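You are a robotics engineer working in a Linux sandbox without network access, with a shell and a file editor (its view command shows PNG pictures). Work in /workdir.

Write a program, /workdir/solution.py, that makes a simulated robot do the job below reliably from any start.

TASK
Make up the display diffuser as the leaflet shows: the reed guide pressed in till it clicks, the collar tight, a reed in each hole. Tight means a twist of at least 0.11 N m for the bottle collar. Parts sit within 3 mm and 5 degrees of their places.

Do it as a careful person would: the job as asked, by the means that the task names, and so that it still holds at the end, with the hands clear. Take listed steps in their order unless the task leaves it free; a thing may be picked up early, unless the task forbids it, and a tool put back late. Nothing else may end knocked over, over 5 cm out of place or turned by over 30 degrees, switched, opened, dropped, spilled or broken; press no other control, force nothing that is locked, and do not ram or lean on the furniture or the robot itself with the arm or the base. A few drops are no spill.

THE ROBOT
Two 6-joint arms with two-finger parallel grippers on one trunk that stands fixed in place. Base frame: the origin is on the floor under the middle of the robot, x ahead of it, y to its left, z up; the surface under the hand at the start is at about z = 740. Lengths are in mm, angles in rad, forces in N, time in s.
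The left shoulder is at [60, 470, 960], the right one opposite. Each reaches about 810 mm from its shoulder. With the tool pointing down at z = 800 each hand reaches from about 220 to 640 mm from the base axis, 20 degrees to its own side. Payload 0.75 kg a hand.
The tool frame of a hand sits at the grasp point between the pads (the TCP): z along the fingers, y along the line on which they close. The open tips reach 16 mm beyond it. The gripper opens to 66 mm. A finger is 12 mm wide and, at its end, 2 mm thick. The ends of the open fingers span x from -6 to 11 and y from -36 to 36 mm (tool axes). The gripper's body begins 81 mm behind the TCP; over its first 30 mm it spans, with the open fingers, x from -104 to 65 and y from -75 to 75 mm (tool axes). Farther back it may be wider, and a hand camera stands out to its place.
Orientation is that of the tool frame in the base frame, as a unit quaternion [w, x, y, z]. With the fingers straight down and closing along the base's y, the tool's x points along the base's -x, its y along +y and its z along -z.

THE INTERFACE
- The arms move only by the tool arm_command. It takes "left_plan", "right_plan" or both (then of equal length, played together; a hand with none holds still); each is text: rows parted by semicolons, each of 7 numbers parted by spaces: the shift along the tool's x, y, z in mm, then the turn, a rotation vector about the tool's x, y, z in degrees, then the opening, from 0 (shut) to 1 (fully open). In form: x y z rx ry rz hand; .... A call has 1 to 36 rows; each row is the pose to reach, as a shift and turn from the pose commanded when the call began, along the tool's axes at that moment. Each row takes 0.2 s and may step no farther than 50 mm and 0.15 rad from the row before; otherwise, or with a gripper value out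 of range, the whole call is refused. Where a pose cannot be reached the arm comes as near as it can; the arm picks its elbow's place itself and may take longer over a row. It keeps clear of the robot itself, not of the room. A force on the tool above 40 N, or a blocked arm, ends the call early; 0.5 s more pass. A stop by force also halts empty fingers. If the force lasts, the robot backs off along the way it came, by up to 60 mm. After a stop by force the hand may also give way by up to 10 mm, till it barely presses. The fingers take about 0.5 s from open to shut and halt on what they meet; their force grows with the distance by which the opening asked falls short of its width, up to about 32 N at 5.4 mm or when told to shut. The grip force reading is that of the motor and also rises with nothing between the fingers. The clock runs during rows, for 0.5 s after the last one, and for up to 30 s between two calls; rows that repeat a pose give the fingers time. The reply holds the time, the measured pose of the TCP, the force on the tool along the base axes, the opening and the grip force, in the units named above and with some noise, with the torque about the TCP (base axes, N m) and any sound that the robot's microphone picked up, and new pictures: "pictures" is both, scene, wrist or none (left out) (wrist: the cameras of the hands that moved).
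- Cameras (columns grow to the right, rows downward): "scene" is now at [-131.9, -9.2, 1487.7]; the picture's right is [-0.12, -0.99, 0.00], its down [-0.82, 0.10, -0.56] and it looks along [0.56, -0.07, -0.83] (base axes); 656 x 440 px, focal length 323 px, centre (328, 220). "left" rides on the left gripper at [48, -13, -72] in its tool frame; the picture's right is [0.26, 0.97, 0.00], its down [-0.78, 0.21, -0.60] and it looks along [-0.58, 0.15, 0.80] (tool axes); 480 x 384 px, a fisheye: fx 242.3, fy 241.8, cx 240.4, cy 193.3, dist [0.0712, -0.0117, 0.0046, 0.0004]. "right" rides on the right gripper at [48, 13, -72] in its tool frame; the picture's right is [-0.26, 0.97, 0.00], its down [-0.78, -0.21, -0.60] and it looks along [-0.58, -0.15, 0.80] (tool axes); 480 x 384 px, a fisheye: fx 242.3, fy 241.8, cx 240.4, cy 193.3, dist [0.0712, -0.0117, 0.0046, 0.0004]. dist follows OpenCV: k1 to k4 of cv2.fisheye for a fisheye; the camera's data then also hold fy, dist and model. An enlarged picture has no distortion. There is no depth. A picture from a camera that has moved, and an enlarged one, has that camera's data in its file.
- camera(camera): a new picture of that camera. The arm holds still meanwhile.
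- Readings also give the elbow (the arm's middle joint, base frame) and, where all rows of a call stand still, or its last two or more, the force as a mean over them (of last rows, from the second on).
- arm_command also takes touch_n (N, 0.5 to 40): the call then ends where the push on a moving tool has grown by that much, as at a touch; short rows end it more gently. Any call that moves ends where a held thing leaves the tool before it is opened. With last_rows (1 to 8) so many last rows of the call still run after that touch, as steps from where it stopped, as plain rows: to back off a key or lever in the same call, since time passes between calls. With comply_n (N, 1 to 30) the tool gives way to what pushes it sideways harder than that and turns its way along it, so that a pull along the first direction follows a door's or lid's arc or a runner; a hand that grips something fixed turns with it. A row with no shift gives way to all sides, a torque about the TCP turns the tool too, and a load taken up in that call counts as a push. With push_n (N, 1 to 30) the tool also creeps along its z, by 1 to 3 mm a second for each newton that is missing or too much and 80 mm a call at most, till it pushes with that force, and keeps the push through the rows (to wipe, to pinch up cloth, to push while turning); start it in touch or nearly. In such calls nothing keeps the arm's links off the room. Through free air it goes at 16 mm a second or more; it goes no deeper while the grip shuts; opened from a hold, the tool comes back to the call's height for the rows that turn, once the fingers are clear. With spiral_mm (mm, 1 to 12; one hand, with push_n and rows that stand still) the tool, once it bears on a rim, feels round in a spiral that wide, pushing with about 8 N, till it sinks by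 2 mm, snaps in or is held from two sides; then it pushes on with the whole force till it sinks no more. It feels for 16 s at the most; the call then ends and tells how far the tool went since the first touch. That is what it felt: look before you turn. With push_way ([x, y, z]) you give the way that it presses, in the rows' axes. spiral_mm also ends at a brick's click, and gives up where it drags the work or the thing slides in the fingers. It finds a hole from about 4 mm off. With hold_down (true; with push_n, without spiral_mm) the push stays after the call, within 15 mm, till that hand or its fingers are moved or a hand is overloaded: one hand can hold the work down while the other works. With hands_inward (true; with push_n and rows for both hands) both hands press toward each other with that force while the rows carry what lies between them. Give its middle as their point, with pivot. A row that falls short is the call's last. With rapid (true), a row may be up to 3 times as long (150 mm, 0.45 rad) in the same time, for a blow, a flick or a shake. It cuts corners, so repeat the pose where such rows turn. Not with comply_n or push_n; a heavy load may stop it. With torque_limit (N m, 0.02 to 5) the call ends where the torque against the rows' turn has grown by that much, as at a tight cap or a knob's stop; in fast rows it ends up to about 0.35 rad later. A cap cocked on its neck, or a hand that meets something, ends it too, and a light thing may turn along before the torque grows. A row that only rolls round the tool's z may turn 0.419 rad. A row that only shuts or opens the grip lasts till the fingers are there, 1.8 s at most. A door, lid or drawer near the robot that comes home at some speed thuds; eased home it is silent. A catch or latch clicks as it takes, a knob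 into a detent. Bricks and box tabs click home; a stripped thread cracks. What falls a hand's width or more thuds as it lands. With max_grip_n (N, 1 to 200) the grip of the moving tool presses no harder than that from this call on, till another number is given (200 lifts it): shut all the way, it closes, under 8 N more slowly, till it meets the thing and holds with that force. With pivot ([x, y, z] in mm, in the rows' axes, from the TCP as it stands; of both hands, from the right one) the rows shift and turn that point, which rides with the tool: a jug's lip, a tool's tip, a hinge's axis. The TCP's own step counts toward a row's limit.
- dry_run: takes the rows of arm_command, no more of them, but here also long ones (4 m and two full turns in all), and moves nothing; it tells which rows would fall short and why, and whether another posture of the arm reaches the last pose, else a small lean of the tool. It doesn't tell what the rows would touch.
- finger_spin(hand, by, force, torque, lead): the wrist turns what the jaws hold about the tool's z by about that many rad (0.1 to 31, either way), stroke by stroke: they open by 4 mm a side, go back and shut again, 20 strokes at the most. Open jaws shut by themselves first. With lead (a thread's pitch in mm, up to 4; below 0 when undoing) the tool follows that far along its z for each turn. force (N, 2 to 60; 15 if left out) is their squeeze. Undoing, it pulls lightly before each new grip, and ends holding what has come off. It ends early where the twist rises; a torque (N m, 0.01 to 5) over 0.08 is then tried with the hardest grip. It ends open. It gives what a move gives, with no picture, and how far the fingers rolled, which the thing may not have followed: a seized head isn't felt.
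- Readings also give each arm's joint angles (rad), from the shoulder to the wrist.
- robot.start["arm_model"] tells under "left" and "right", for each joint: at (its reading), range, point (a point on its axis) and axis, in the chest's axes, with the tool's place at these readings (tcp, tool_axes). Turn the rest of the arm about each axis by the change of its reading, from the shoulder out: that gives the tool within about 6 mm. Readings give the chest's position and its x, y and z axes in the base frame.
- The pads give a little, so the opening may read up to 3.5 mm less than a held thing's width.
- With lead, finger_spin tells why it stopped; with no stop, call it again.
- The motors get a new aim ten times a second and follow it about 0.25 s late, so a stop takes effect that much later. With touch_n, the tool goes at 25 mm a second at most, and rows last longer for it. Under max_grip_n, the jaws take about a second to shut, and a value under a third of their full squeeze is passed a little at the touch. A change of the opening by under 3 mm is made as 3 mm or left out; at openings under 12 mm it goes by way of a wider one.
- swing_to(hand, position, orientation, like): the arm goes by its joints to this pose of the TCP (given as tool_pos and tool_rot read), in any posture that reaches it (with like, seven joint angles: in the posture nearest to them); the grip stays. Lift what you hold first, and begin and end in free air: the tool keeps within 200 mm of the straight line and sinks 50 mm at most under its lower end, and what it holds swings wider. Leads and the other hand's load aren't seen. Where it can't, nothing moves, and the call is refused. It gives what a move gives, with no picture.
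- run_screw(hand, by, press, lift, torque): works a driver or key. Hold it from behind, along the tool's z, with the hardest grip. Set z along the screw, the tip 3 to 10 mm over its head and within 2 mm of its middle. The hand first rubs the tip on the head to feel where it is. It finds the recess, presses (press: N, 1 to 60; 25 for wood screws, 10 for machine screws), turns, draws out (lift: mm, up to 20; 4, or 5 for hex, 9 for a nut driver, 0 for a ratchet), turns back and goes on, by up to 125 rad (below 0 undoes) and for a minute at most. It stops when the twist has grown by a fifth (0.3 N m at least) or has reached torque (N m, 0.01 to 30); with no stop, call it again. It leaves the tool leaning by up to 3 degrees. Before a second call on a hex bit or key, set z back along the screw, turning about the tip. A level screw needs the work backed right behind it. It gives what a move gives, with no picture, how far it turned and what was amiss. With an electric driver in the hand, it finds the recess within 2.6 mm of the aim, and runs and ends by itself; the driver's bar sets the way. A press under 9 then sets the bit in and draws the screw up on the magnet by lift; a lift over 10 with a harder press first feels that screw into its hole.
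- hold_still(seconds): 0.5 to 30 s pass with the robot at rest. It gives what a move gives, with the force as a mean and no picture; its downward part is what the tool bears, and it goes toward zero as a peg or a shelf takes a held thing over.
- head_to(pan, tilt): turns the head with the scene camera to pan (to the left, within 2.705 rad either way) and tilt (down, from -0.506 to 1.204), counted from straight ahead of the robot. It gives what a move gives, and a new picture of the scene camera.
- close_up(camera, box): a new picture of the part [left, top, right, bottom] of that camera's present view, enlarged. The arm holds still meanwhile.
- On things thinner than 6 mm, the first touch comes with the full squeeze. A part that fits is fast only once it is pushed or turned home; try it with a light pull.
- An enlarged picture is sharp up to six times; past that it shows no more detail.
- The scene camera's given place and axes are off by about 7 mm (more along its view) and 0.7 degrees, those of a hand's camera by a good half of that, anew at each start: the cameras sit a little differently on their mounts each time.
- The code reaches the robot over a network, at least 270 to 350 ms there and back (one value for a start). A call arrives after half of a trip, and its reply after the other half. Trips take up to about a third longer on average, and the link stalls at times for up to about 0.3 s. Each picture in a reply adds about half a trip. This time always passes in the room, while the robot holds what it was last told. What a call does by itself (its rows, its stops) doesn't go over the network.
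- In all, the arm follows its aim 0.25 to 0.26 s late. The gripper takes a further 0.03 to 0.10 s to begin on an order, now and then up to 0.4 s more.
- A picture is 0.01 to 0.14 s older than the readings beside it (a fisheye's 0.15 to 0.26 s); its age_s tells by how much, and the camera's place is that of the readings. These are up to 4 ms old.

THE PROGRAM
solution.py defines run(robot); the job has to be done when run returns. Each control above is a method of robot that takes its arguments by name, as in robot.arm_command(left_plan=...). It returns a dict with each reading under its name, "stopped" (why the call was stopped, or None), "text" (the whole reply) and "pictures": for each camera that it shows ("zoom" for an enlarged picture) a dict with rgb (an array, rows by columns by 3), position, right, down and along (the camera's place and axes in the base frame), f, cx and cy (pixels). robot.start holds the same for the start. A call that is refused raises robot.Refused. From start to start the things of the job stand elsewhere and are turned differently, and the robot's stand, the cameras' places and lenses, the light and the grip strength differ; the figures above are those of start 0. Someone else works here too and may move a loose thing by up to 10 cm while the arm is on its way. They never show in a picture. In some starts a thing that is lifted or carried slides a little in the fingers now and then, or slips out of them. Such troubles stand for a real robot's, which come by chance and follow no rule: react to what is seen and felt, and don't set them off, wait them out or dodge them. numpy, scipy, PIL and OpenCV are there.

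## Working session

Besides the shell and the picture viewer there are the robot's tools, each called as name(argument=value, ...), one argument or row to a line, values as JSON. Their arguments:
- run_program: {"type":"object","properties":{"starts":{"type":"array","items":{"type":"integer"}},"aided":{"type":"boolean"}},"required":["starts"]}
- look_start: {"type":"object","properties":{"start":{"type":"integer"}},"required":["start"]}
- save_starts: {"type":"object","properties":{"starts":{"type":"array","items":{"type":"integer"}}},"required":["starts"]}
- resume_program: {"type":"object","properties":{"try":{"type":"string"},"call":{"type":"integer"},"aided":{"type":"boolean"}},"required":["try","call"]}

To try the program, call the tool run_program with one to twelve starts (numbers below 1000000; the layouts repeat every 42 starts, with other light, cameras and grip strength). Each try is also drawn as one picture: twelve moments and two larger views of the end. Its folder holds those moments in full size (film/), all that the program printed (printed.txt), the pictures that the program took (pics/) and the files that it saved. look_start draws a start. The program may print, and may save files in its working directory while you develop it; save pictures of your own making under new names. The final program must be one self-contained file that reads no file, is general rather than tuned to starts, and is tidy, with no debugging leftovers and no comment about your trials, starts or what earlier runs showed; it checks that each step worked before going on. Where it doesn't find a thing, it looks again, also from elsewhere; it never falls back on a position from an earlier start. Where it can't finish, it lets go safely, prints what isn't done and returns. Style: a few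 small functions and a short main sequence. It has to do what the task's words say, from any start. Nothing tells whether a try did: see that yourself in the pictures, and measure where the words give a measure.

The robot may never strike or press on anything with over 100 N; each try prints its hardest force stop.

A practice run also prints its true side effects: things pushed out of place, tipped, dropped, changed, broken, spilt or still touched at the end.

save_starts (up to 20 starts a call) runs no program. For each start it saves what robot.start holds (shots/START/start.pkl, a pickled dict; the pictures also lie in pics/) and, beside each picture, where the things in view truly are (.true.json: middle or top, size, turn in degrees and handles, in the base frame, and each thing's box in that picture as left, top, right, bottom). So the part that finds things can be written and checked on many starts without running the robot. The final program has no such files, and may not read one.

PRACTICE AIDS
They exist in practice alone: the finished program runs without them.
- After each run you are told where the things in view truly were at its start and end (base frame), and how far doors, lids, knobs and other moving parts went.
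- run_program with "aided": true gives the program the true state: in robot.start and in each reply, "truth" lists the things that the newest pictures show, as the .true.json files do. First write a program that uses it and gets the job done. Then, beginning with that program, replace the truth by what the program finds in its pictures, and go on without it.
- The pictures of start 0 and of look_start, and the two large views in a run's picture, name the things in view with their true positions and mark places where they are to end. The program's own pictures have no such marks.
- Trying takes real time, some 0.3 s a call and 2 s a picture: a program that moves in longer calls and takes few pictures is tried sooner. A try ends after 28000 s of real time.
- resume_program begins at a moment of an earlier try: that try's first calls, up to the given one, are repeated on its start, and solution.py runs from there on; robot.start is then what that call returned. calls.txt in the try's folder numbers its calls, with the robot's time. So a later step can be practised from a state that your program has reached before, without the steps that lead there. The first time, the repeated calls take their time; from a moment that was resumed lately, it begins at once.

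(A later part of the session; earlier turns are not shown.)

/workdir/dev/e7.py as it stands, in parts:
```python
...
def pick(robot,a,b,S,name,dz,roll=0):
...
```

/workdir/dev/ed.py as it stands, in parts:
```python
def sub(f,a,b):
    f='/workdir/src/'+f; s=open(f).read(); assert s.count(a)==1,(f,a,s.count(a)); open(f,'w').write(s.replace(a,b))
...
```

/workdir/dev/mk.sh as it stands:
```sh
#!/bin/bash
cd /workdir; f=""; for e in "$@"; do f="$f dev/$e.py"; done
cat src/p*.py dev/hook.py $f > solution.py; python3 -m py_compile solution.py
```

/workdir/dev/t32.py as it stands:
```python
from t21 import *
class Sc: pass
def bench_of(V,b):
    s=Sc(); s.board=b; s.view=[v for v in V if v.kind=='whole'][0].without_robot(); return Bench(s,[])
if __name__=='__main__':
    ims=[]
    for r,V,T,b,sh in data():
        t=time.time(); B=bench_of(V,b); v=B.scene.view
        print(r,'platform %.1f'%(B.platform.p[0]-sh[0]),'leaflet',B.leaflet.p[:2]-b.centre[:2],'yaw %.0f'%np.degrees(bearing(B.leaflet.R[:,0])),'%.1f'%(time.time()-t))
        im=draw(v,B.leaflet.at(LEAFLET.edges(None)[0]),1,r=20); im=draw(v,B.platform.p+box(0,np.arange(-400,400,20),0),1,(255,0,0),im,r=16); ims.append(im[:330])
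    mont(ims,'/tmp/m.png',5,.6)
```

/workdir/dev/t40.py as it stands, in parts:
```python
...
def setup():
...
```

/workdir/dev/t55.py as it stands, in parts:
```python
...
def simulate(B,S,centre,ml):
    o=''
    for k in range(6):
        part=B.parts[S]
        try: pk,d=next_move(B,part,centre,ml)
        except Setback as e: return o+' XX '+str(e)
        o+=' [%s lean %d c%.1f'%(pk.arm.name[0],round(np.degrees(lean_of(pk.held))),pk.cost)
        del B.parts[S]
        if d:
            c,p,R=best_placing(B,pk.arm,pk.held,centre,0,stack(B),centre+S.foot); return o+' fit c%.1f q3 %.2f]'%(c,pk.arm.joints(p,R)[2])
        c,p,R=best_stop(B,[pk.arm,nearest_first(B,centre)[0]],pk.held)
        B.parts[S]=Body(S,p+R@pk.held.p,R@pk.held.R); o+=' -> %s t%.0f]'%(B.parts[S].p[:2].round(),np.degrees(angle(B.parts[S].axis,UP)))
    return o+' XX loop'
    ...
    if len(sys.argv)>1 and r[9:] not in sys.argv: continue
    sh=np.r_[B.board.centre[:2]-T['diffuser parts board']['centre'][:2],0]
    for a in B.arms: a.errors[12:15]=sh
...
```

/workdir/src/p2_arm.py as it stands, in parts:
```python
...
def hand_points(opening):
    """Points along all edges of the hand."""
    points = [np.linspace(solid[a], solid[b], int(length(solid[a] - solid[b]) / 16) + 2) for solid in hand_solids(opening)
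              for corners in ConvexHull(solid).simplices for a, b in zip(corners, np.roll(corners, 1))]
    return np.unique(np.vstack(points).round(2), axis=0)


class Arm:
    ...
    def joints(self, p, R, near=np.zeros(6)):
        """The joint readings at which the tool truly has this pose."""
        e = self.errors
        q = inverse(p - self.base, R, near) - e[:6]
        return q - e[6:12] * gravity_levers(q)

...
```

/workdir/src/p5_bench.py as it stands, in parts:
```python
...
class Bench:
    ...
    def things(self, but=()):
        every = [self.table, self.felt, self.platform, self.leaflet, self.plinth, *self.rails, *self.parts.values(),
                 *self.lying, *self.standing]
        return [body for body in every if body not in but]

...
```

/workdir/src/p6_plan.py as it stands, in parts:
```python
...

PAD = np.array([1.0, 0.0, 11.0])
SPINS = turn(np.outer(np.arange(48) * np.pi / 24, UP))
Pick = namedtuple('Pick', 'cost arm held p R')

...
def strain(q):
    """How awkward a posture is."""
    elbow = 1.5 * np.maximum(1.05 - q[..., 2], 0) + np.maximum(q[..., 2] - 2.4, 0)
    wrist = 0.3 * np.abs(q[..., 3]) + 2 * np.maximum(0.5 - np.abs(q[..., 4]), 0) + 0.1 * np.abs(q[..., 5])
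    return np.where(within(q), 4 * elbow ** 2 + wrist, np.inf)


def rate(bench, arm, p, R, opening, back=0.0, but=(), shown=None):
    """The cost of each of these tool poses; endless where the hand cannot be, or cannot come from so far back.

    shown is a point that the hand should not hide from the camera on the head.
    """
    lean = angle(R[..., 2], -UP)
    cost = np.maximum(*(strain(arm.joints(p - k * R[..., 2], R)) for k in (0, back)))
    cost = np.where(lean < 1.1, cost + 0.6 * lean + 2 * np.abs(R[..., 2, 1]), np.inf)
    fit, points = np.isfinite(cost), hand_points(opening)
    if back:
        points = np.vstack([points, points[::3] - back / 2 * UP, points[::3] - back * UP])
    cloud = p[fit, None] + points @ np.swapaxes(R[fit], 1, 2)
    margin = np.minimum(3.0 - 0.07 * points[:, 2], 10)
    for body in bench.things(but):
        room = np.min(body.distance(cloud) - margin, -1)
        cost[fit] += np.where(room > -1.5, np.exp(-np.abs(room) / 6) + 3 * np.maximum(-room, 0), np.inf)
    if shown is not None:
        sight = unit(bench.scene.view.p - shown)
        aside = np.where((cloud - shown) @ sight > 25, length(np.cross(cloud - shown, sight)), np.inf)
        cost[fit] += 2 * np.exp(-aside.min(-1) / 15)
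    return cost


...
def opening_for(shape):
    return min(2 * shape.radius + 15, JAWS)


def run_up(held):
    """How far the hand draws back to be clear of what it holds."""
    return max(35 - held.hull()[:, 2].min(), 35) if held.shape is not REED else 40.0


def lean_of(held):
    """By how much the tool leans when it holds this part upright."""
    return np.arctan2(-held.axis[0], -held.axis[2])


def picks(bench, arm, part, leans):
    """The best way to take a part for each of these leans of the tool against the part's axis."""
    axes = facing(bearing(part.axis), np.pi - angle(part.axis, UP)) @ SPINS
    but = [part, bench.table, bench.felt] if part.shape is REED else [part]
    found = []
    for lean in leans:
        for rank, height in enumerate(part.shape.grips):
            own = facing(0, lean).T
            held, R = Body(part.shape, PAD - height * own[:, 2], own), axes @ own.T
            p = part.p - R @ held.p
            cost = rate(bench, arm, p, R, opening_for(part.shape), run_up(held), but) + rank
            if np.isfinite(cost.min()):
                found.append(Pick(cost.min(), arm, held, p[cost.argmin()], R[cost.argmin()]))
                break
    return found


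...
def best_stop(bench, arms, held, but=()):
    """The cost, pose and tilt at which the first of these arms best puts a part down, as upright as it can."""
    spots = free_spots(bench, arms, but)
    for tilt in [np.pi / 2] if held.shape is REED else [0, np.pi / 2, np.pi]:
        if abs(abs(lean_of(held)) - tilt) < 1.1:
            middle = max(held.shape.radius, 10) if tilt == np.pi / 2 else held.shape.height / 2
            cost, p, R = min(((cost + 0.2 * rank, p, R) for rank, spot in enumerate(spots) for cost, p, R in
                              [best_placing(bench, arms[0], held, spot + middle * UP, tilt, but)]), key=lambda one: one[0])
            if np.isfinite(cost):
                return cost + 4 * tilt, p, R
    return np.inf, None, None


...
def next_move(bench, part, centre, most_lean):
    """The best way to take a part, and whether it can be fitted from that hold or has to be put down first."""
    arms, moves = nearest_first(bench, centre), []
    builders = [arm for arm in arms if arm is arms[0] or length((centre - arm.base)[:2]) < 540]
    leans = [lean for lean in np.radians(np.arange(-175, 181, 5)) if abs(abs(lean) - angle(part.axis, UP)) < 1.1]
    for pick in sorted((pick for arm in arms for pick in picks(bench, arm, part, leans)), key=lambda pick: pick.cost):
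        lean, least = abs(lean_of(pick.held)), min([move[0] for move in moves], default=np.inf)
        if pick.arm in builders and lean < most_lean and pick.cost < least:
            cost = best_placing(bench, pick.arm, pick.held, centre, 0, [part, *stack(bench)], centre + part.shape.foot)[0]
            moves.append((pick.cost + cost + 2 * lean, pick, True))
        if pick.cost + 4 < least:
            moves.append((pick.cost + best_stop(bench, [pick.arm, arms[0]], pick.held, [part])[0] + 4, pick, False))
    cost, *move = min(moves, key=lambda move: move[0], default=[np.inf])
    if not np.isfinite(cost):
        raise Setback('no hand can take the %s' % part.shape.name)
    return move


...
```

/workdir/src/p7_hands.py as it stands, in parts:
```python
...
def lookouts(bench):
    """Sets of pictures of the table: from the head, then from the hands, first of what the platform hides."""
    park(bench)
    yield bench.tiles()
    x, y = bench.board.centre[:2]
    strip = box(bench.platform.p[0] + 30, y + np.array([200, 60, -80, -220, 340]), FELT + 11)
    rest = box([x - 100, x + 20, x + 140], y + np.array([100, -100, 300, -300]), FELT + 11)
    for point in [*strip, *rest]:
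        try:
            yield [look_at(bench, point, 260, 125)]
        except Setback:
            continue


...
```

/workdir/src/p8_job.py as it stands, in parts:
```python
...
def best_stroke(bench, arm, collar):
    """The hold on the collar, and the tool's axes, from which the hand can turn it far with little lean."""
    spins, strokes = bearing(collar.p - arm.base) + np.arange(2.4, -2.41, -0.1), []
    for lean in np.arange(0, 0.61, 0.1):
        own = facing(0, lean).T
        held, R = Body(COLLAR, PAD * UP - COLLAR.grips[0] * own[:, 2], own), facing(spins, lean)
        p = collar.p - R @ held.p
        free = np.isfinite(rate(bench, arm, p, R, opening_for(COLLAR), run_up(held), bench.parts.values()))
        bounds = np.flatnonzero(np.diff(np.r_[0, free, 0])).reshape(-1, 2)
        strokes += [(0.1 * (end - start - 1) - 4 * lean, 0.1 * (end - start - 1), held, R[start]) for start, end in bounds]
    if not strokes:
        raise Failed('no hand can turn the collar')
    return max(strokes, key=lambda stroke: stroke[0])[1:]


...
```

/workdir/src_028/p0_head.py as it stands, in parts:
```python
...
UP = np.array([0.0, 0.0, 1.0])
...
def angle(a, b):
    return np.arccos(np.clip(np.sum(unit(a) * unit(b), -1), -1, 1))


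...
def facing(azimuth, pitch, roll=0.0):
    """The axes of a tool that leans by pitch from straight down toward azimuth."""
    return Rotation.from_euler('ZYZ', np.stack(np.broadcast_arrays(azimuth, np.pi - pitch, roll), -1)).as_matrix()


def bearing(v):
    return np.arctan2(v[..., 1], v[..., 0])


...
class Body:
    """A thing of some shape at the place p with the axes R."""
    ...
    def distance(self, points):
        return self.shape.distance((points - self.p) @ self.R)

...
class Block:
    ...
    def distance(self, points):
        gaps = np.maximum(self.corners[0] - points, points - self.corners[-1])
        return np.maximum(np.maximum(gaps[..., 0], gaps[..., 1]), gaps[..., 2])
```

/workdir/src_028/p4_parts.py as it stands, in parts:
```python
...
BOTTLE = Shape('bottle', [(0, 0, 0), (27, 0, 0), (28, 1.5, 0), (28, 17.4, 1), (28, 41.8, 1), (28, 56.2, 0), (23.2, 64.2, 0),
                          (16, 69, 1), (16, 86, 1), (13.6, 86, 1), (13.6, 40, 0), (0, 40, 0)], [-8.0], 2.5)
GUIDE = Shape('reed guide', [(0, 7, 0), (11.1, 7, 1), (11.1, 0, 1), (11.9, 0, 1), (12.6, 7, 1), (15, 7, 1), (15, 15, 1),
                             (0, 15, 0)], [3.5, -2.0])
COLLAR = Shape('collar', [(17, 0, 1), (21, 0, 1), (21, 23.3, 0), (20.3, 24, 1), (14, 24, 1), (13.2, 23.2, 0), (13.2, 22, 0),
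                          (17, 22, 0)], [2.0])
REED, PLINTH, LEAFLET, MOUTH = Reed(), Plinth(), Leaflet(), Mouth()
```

```bash
cd /workdir/dev; cat ed.py; python3 - <<'E'
from ed import *
sub('p6_plan',"elbow = 1.5 * np.maximum(1.05 - q[..., 2], 0)","elbow = 2 * np.maximum(1.1 - q[..., 2], 0)")
sub('p6_plan',"""    for lean in leans:
        for rank, height in enumerate(part.shape.grips):
            own = facing(0, lean).T
""","""    for lean in leans:
        best = Pick(np.inf, arm, None, None, None)
        for rank, height in enumerate(part.shape.grips):
            if best.cost < 2 + rank ** 2:
                break
            own = facing(0, lean).T
""")
sub('p6_plan',"""run_up(held), but) + rank
            if np.isfinite(cost.min()):
                found.append(Pick(cost.min(), arm, held, p[cost.argmin()], R[cost.argmin()]))
                break
    return found""","""run_up(held), but) + rank ** 2
            if cost.min() < best.cost:
                best = Pick(cost.min(), arm, held, p[cost.argmin()], R[cost.argmin()])
        found += [best] if best.held else []
    return found""")
sub('p6_plan',"moves.append((pick.cost + cost + 2 * lean, pick, True))","moves.append((pick.cost + cost + 3.5 * lean - 1.5 * lean_of(pick.held), pick, True))")
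sub('p4_parts',"[-8.0], 2.5)","[-8.0, 0.0, 35.0], 2.5)")
sub('p4_parts',"[3.5, -2.0])","[3.5, -2.0, 7.0, -5.5])")
sub('p4_parts',"(17, 22, 0)], [2.0])","(17, 22, 0)], [2.0, -4.0, 9.0])")
E
time python3 t55.py
```

```text
def sub(f,a,b):
    f='/workdir/src/'+f; s=open(f).read(); assert s.count(a)==1,(f,a,s.count(a)); open(f,'w').write(s.replace(a,b))
def between(f,a,b,new):
    f='/workdir/src/'+f; s=open(f).read(); i=s.index(a); j=s.index(b,i); open(f,'w').write(s[:i]+new+s[j:])
8 [340. -30.] B  [l lean 0 c0.0 -> [274. 102.] t0] [r lean 10 c0.3 fit c0.7 q3 1.27] R  [r lean 140 c2.7 -> [ 494. -338.] t90] [r lean -40 c1.7 -> [ 494. -338.] t0] [r lean 0 c0.6 fit c1.0 q3 1.20] C  [l lean -25 c1.6 -> [274. 102.] t0] [r lean 10 c1.1 fit c0.8 q3 1.22] stroke 4.8 0
5 [ 390. -130.] B  [r lean 90 c0.1 -> [ 534. -442.] t90] [r lean -40 c1.6 fit c1.0 q3 1.25] R  [r lean 20 c1.4 fit c0.8 q3 1.28] C  [l lean -25 c1.0 -> [334.  18.] t0] [r lean 0 c0.4 fit c0.7 q3 1.48] stroke 4.8 0
10 [340. -80.] B  [r lean 20 c0.4 fit c0.7 q3 1.28] R  [r lean 85 c1.3 -> [ 490. -386.] t90] [r lean 50 c1.0 -> [ 490. -386.] t0] [r lean 0 c0.6 fit c1.0 q3 1.45] C  [r lean 20 c1.0 fit c0.7 q3 1.24] stroke 4.8 0
14 [490.  70.] B  [l lean 10 c0.1 fit c0.8 q3 1.02] R  [r lean 125 c3.6 -> [330. -46.] t90] [l lean -45 c2.0 -> [490. 294.] t0] [l lean 10 c0.9 fit c1.3 q3 0.96] C  [l lean -10 c0.5 fit c1.2 q3 0.98] stroke 2.2 5
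9 [ 390. -130.] B  [r lean 15 c0.1 fit c0.7 q3 1.38] R  [r lean 145 c3.7 -> [ 534. -446.] t90] [r lean -40 c1.7 -> [ 534. -446.] t0] [r lean 0 c0.5 fit c0.9 q3 1.49] C  [r lean 20 c0.9 fit c0.7 q3 1.28] stroke 4.8 0
7 [340. -80.] B  [r lean -15 c0.5 fit c0.5 q3 1.30] R  [r lean 0 c1.1 fit c1.0 q3 1.45] C  [l lean -25 c1.3 -> [286.  46.] t0] [r lean 5 c0.6 fit c0.8 q3 1.45] stroke 4.8 0
0 [390.  70.] B  [l lean 0 c0.1 fit c0.6 q3 1.27] R  [l lean 0 c0.8 fit c0.9 q3 1.22] C  [l lean 0 c0.4 fit c0.7 q3 1.22] stroke 4.8 0
1 [440. 120.] B  [l lean 0 c0.0 fit c0.5 q3 1.28] R  [l lean -5 c0.9 fit c0.5 q3 1.15] C  [l lean 0 c0.4 fit c0.7 q3 1.23] stroke 4.8 0
2 [490.  20.] B  [l lean 15 c0.2 fit c1.2 q3 0.86] R  [l lean -15 c1.1 fit c2.1 q3 0.79] C  [l lean -15 c0.6 fit c1.9 q3 0.79] stroke 1.8 17
3 [340.  70.] B  [l lean 0 c0.0 fit c0.7 q3 1.45] R  [l lean 0 c0.9 fit c1.0 q3 1.41] C  [l lean 25 c2.1 fit c0.8 q3 1.13] stroke 4.8 0
4 [490.  20.] B  [l lean 15 c0.2 fit c1.2 q3 0.86] R  [l lean -15 c1.3 fit c2.1 q3 0.79] C  [l lean -20 c0.7 fit c1.6 q3 0.95] stroke 1.8 17
6 [340.  20.] B  [l lean 0 c0.5 fit c0.6 q3 1.19] R  [l lean 0 c1.0 fit c1.0 q3 1.15] C  [l lean 0 c0.5 fit c0.8 q3 1.14] stroke 4.8 0
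11 [340. -30.] B  [r lean 35 c0.5 fit c1.1 q3 1.14] R  [r lean 10 c1.6 fit c1.0 q3 1.22] C  [l lean 0 c0.4 -> [250.  90.] t0] [r lean 10 c1.1 fit c0.8 q3 1.22] stroke 4.8 0
12 [440. -80.] B  [r lean 25 c0.6 fit c1.1 q3 1.05] R  [l lean 5 c0.9 -> [298.  10.] t0] [r lean 0 c0.7 fit c0.9 q3 1.03] C  [r lean 0 c0.6 fit c0.8 q3 1.04] stroke 4.8 0
13 [440. -80.] B  [r lean 40 c0.9 fit c1.4 q3 1.12] R  XX no hand can take the reed guide C  [l lean 0 c0.4 -> [286.   6.] t0] [r lean 0 c0.4 fit c0.7 q3 1.04] stroke 4.8 0
15 [340. 120.] B  [l lean 25 c0.6 fit c0.8 q3 1.45] R  [l lean 0 c1.0 fit c0.9 q3 1.62] C  [l lean -20 c1.5 fit c0.6 q3 1.45] stroke 4.8 0
16 [390.  70.] B  [l lean 5 c0.2 fit c0.7 q3 1.28] R  [l lean 0 c0.7 fit c0.9 q3 1.22] C  [l lean 0 c0.4 fit c0.8 q3 1.22] stroke 4.8 0
18 [340. -80.] B  [r lean 25 c0.4 fit c0.8 q3 1.22] R  [r lean -15 c1.3 fit c0.7 q3 1.30] C  [l lean 5 c0.8 -> [290.  70.] t0] [r lean 5 c0.6 fit c0.8 q3 1.45] stroke 4.8 0Traceback (most recent call last):
  File "<stdin>", line 2, in <module>
  File "/workdir/dev/ed.py", line 2, in sub
    f='/workdir/src/'+f; s=open(f).read(); assert s.count(a)==1,(f,a,s.count(a)); open(f,'w').write(s.replace(a,b))
                           ~~~~^^^
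FileNotFoundError: [Errno 2] No such file or directory: '/workdir/src/p6_plan'

real	1m57.440s
user	1m54.752s
sys	0m1.839s
```

```bash
cd /workdir/dev; sed -i "s#f='/workdir/src/'+f;#f='/workdir/src/'+f.replace('.py','')+'.py';#" ed.py; python3 - <<'E'
from ed import *
sub('p6_plan',"elbow = 1.5 * np.maximum(1.05 - q[..., 2], 0)","elbow = 2 * np.maximum(1.1 - q[..., 2], 0)")
sub('p6_plan',"""    for lean in leans:
        for rank, height in enumerate(part.shape.grips):
            own = facing(0, lean).T
""","""    for lean in leans:
        best = Pick(np.inf, arm, None, None, None)
        for rank, height in enumerate(part.shape.grips):
            if best.cost < 2 + rank ** 2:
                break
            own = facing(0, lean).T
""")
sub('p6_plan',"""run_up(held), but) + rank
            if np.isfinite(cost.min()):
                found.append(Pick(cost.min(), arm, held, p[cost.argmin()], R[cost.argmin()]))
                break
    return found""","""run_up(held), but) + rank ** 2
            if cost.min() < best.cost:
                best = Pick(cost.min(), arm, held, p[cost.argmin()], R[cost.argmin()])
        found += [best] if best.held else []
    return found""")
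sub('p6_plan',"moves.append((pick.cost + cost + 2 * lean, pick, True))","moves.append((pick.cost + cost + 3.5 * lean - 1.5 * lean_of(pick.held), pick, True))")
sub('p4_parts',"[-8.0], 2.5)","[-8.0, 0.0, 35.0], 2.5)")
sub('p4_parts',"[3.5, -2.0])","[3.5, -2.0, 7.0, -5.5])")
sub('p4_parts',"(17, 22, 0)], [2.0])","(17, 22, 0)], [2.0, -4.0, 9.0])")
E
sed -i "s/o+=' \[%s lean %d c%.1f'%(pk.arm.name\[0\],round(np.degrees(lean_of(pk.held))),pk.cost)/o+=' [%s %d g%.0f c%.1f'%(pk.arm.name[0],round(np.degrees(lean_of(pk.held))),(PAD-pk.held.p)@pk.held.axis,pk.cost)/" t55.py; time python3 t55.py
```

```text
8 [340. -30.] B  [l 0 g-8 c0.0 -> [274. 102.] t0] [r 10 g-8 c0.6 fit c0.7 q3 1.27] R  [r 140 g-2 c2.7 -> [ 494. -338.] t90] [r -40 g4 c1.7 -> [ 494. -338.] t0] [r 0 g4 c0.6 fit c1.0 q3 1.20] C  [l -25 g2 c1.6 -> [274. 102.] t0] [r 10 g2 c1.4 fit c0.8 q3 1.22] stroke 4.8 0
5 [ 390. -130.] B  [r 90 g-8 c0.1 -> [ 534. -442.] t90] [r 40 g-8 c1.9 fit c1.1 q3 1.25] R  [r 20 g4 c1.5 fit c0.8 q3 1.28] C  [l -30 g2 c1.0 -> [334.  18.] t0] [r 0 g2 c0.6 fit c0.7 q3 1.48] stroke 4.8 0
10 [340. -80.] B  [r 25 g-8 c0.3 fit c0.8 q3 1.28] R  [r 85 g4 c1.3 -> [ 490. -386.] t90] [r 50 g3 c0.9 -> [ 490. -386.] t0] [r 0 g4 c0.5 fit c1.0 q3 1.45] C  [r 20 g2 c1.0 fit c0.7 q3 1.24] stroke 4.8 0
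14 [490.  70.] B  [l 10 g-8 c0.1 fit c0.9 q3 1.02] R  [r 125 g3 c4.6 -> [330. -46.] t90] [l -45 g3 c2.0 -> [490. 294.] t0] [l 10 g4 c0.9 fit c1.5 q3 0.96] C  [l 10 g2 c0.8 fit c1.3 q3 0.96] stroke 2.2 5
9 [ 390. -130.] B  [r 15 g-8 c0.2 fit c0.7 q3 1.38] R  [r 140 g-2 c4.4 -> [ 534. -446.] t90] [r -40 g4 c1.7 -> [ 534. -446.] t0] [r 0 g4 c0.5 fit c0.9 q3 1.49] C  [r 25 g2 c0.9 fit c0.8 q3 1.22] stroke 4.8 0
7 [340. -80.] B  [r 20 g-8 c0.2 fit c0.7 q3 1.28] R  [r 0 g4 c1.1 fit c1.0 q3 1.45] C  [l -25 g2 c1.3 -> [286.  46.] t0] [r 5 g2 c0.8 fit c0.8 q3 1.45] stroke 4.8 0
0 [390.  70.] B  [l 0 g-8 c0.1 fit c0.6 q3 1.27] R  [l 0 g4 c0.8 fit c0.9 q3 1.22] C  [l 0 g2 c0.4 fit c0.7 q3 1.22] stroke 4.8 0
1 [440. 120.] B  [l 0 g-8 c0.0 fit c0.5 q3 1.28] R  [l 0 g4 c1.2 fit c0.7 q3 1.23] C  [l 0 g2 c0.4 fit c0.7 q3 1.23] stroke 4.8 0
2 [490.  20.] B  [l 20 g-8 c0.2 fit c1.4 q3 1.02] R  [l 20 g4 c1.6 fit c2.1 q3 0.94] C  [l 20 g2 c1.1 fit c1.9 q3 0.94] stroke 1.8 17
3 [340.  70.] B  [l 0 g-8 c0.0 fit c0.7 q3 1.45] R  [l 0 g4 c0.9 fit c1.0 q3 1.41] C  [l 25 g2 c2.1 fit c0.9 q3 1.20] stroke 4.8 0
4 [490.  20.] B  [l 20 g-8 c0.2 fit c1.4 q3 1.02] R  [l 20 g4 c1.9 fit c2.1 q3 0.94] C  [l 20 g2 c1.1 fit c1.8 q3 0.94] stroke 1.8 17
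6 [340.  20.] B  [l 5 g-8 c0.4 fit c0.7 q3 1.21] R  [l 0 g4 c1.0 fit c1.0 q3 1.15] C  [l 0 g2 c0.5 fit c0.8 q3 1.14] stroke 4.8 0
11 [340. -30.] B  [r 35 g-8 c0.7 fit c1.2 q3 1.24] R  [r 15 g3 c1.7 fit c1.1 q3 1.23] C  [l 0 g2 c0.4 -> [250.  90.] t0] [r 15 g2 c1.1 fit c0.9 q3 1.22] stroke 4.8 0
12 [440. -80.] B  [r 30 g-8 c0.5 fit c1.2 q3 1.14] R  [l 5 g4 c1.0 -> [298.  10.] t0] [r 0 g4 c0.7 fit c1.1 q3 1.03] C  [r 0 g2 c0.6 fit c1.0 q3 1.04] stroke 4.8 0
13 [440. -80.] B  [l 5 g-8 c0.1 -> [286.   6.] t0] [r 0 g-8 c0.1 fit c0.7 q3 1.08] R  XX no hand can take the reed guide C  [l 0 g2 c0.4 -> [286.   6.] t0] [r 0 g2 c0.4 fit c0.9 q3 1.04] stroke 4.8 0
15 [340. 120.] B  [l 30 g-8 c0.6 fit c0.9 q3 1.40] R  [l 0 g4 c1.0 fit c0.9 q3 1.62] C  [l 20 g2 c1.4 fit c0.7 q3 1.46] stroke 4.8 0
16 [390.  70.] B  [l 5 g-8 c0.2 fit c0.7 q3 1.28] R  [l 0 g4 c0.7 fit c0.9 q3 1.22] C  [l 0 g2 c0.4 fit c0.8 q3 1.22] stroke 4.8 0
18 [340. -80.] B  [r 25 g-8 c0.7 fit c0.8 q3 1.28] R  [r 20 g4 c1.3 fit c0.8 q3 1.25] C  [l 10 g2 c0.7 -> [290.  70.] t0] [r 5 g2 c0.8 fit c0.8 q3 1.45] stroke 4.8 0
real	2m6.849s
user	2m5.422s
sys	0m1.421s
```

```bash
cd /workdir/dev; cat > t56.py <<'E'
from t40 import *
for r,B,T in setup():
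    if r[9:]!='13': continue
    sh=np.r_[B.board.centre[:2]-T['diffuser parts board']['centre'][:2],0]
    for a in B.arms: a.errors[12:15]=sh
    B.parts[BOTTLE]=Body(BOTTLE,B.plinth.p+43*UP)
    part=B.parts[GUIDE]; print(part.p,B.board.centre,B.board.R)
    axes = facing(bearing(part.axis), np.pi - angle(part.axis, UP)) @ SPINS
    for a in B.arms:
     for g in (3.5,7):
      for lean in np.radians([-40,-35,-30,-25,25,30,35,40]):
        own=facing(0,lean).T
        held,R=Body(part.shape,PAD-g*own[:,2],own),axes@own.T
        p=part.p-R@held.p
        st=np.maximum(*(strain(a.joints(p-k*R[...,2],R)) for k in (0,run_up(held))))
        points=hand_points(45); points=np.vstack([points,points[::3]-20*UP,points[::3]-40*UP]); margin=np.minimum(3-.07*points[:,2],10)
        cloud=p[:,None]+points@np.swapaxes(R,1,2)
        th=B.things([part]); nm=['table','felt','platform','leaflet','plinth','r1','r2','bottle','collar']+['reed']*5
        rooms=np.array([np.min(b.distance(cloud)-margin,-1) for b in th])
        ok=np.isfinite(st)
        if ok.any():
            k=np.argmax(np.where(ok,rooms.min(0),-99)); j=rooms[:,k].argmin(); print(a.name,g,round(np.degrees(lean)),ok.sum(),'strain %.1f'%st[k],'room %.1f'%rooms[:,k].min(),nm[j],points[np.argmin(th[j].distance(cloud[k])-margin)],a.joints(p[k],R[k]))
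E
python3 t56.py
```

```text
[536.  -4. 747.] [426. -94.   0.] [[1. 0. 0.]
 [0. 1. 0.]
 [0. 0. 1.]]
left 3.5 -40 10 strain 0.7 room -5.0 plinth [-19.   44.5 -30. ] [-0.82  1.02  1.09  0.31  0.35  2.73]
left 3.5 -35 8 strain 0.6 room -5.5 plinth [-19.   44.5 -30. ] [-0.81  1.05  0.98  0.19  0.51  2.85]
left 3.5 -30 6 strain 1.4 room -2.1 plinth [-19.   44.5 -30. ] [-0.81  1.1   0.84  0.12  0.68  2.91]
left 3.5 30 7 strain 1.6 room -3.7 bottle [   3.5  -77.  -101. ] [-0.83  1.13  0.79  0.23  0.73 -0.44]
left 3.5 35 9 strain 0.4 room -5.6 plinth [ 22.  -44.5 -30. ] [-0.81  1.06  0.97  0.18  0.52 -0.29]
left 3.5 40 11 strain 0.5 room -4.6 plinth [ 22.  -44.5 -30. ] [-0.82  1.02  1.08  0.3   0.36 -0.41]
left 7 -40 10 strain 1.9 room -3.0 felt [-2.  22.5 16.5] [-0.64  1.15  0.8  -0.7   0.79 -1.94]
left 7 -35 8 strain 0.6 room -2.0 plinth [-19.   44.5 -30. ] [-0.81  1.05  0.98  0.19  0.51  2.85]
left 7 -30 6 strain 1.4 room -1.6 felt [-2.  24.5 16.5] [-0.81  1.1   0.85  0.12  0.69  2.91]
left 7 30 7 strain 1.6 room -3.4 bottle [  3.5 -77.  -86. ] [-0.83  1.12  0.79  0.23  0.74 -0.44]
left 7 35 9 strain 0.4 room -3.8 felt [  8.  -24.5  16.5] [-0.81  1.05  0.97  0.18  0.52 -0.29]
left 7 40 11 strain 0.5 room -4.6 plinth [ 22.  -44.5 -30. ] [-0.82  1.02  1.08  0.3   0.37 -0.4 ]
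right 3.5 -40 11 strain 0.8 room -22.2 bottle [ -21.    61.6 -111. ] [ 0.91  1.09  0.95 -0.76  0.72 -1.87]
right 3.5 -35 10 strain 0.5 room -16.9 bottle [ -21.   -61.6 -101. ] [0.68 1.04 1.01 0.51 0.61 2.29]
right 3.5 -30 9 strain 1.1 room -9.8 bottle [ -21.   -61.6 -101. ] [0.69 1.08 0.89 0.36 0.73 2.44]
right 3.5 -25 7 strain 2.5 room -6.6 felt [ -2.  -22.5  16.5] [0.7  1.14 0.74 0.25 0.89 2.54]
right 3.5 25 7 strain 2.5 room -8.3 felt [ 8.  22.5 16.5] [ 0.7   1.15  0.72  0.25  0.9  -0.59]
right 3.5 30 10 strain 2.4 room -10.4 bottle [  37.  -37. -115.] [ 0.87  1.16  0.73 -0.44  0.9   0.95]
right 3.5 35 11 strain 1.3 room -17.6 bottle [  37.  -37. -115.] [ 0.89  1.11  0.85 -0.58  0.8   1.09]
right 3.5 40 12 strain 0.5 room -23.3 bottle [  37.   37. -115.] [ 0.69  0.99  1.14  0.6   0.4  -0.84]
right 7 -40 12 strain 2.1 room -14.2 bottle [ -8.75 -77.   -91.  ] [0.59 1.17 0.77 0.74 0.91 1.78]
right 7 -35 11 strain 0.5 room -16.9 bottle [ -21.   -61.6 -101. ] [0.68 1.03 1.01 0.5  0.61 2.3 ]
right 7 -30 10 strain 1.1 room -9.8 bottle [ -21.   -61.6 -101. ] [0.69 1.07 0.89 0.36 0.74 2.44]
right 7 -25 7 strain 2.4 room -3.7 bottle [ -40.  -37. -100.] [0.7  1.13 0.74 0.25 0.89 2.55]
right 7 25 8 strain 2.5 room -6.6 bottle [  28.    61.6 -101. ] [ 0.7   1.14  0.72  0.25  0.9  -0.59]
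right 7 30 11 strain 2.4 room -9.0 bottle [  37.  -37. -100.] [ 0.87  1.15  0.73 -0.44  0.91  0.95]
right 7 35 11 strain 0.2 room -15.4 bottle [  37.   37. -115.] [ 0.7   1.01  1.05  0.39  0.53 -0.63]
right 7 40 13 strain 2.2 room -13.8 bottle [   3.5   77.  -101. ] [ 0.6   1.17  0.76  0.74  0.92 -1.35]
```

```bash
cd /workdir/dev; python3 - <<'E'
from ed import *
sub('p6_plan',"PAD = np.array([1.0, 0.0, 11.0])\n","PAD = np.array([1.0, 0.0, 11.0])\nSQUEEZE = 15.0\n")
sub('p6_plan',"""        cost[fit] += np.where(room > -1.5, np.exp(-np.abs(room) / 6) + 3 * np.maximum(-room, 0), np.inf)
""","""        cost[fit] += np.where(room > -5, np.exp(-np.abs(room) / 6) + 3 * np.maximum(-room, 0) + SQUEEZE * (room < -1.5), np.inf)
""")
sub('p6_plan',"""endless where the hand cannot be, or cannot come from so far back.

""","""endless where the hand cannot be, or cannot come from so far back.

    A pose with hardly any room costs more than SQUEEZE.
""")
sub('p6_plan',"""            if np.isfinite(cost):
                return cost + 4 * tilt, p, R""","""            if cost < SQUEEZE:
                return cost + 4 * tilt, p, R""")
sub('p8_job',"free = np.isfinite(rate(bench, arm, p, R, opening_for(COLLAR), run_up(held), bench.parts.values()))","free = rate(bench, arm, p, R, opening_for(COLLAR), run_up(held), bench.parts.values()) < SQUEEZE")
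E
time python3 t55.py 13 5 8 14; ./mk.sh
```

```text
8 [340. -30.] B  [l 0 g-8 c0.0 -> [274. 102.] t0] [r 10 g-8 c0.6 fit c0.7 q3 1.27] R  [r 140 g-2 c2.7 -> [ 494. -338.] t90] [r -40 g4 c1.7 -> [ 494. -338.] t0] [r 0 g4 c0.6 fit c1.0 q3 1.20] C  [l -25 g2 c1.6 -> [274. 102.] t0] [r 10 g2 c1.4 fit c0.8 q3 1.22] stroke 4.8 0
5 [ 390. -130.] B  [r 90 g-8 c0.1 -> [ 534. -442.] t90] [r 40 g-8 c1.9 fit c1.1 q3 1.25] R  [r 20 g4 c1.5 fit c0.8 q3 1.28] C  [l -30 g2 c1.0 -> [334.  18.] t0] [r 0 g2 c0.6 fit c0.7 q3 1.48] stroke 4.8 0
14 [490.  70.] B  [l 10 g-8 c0.1 fit c0.9 q3 1.02] R  [r 125 g3 c4.6 -> [330. -46.] t90] [l -45 g3 c2.0 -> [490. 294.] t0] [l 10 g4 c0.9 fit c1.5 q3 0.96] C  [l 10 g2 c0.8 fit c1.3 q3 0.96] stroke 2.2 5
13 [440. -80.] B  [l 5 g-8 c0.1 -> [286.   6.] t0] [r 0 g-8 c0.1 fit c0.7 q3 1.08] R  [l -30 g7 c28.4 -> [286.   6.] t0] [r 0 g4 c0.7 fit c1.1 q3 1.03] C  [l 0 g2 c0.4 -> [286.   6.] t0] [r 0 g2 c0.4 fit c0.9 q3 1.04] stroke 4.8 0
real	1m1.985s
user	1m1.530s
sys	0m1.244s
```

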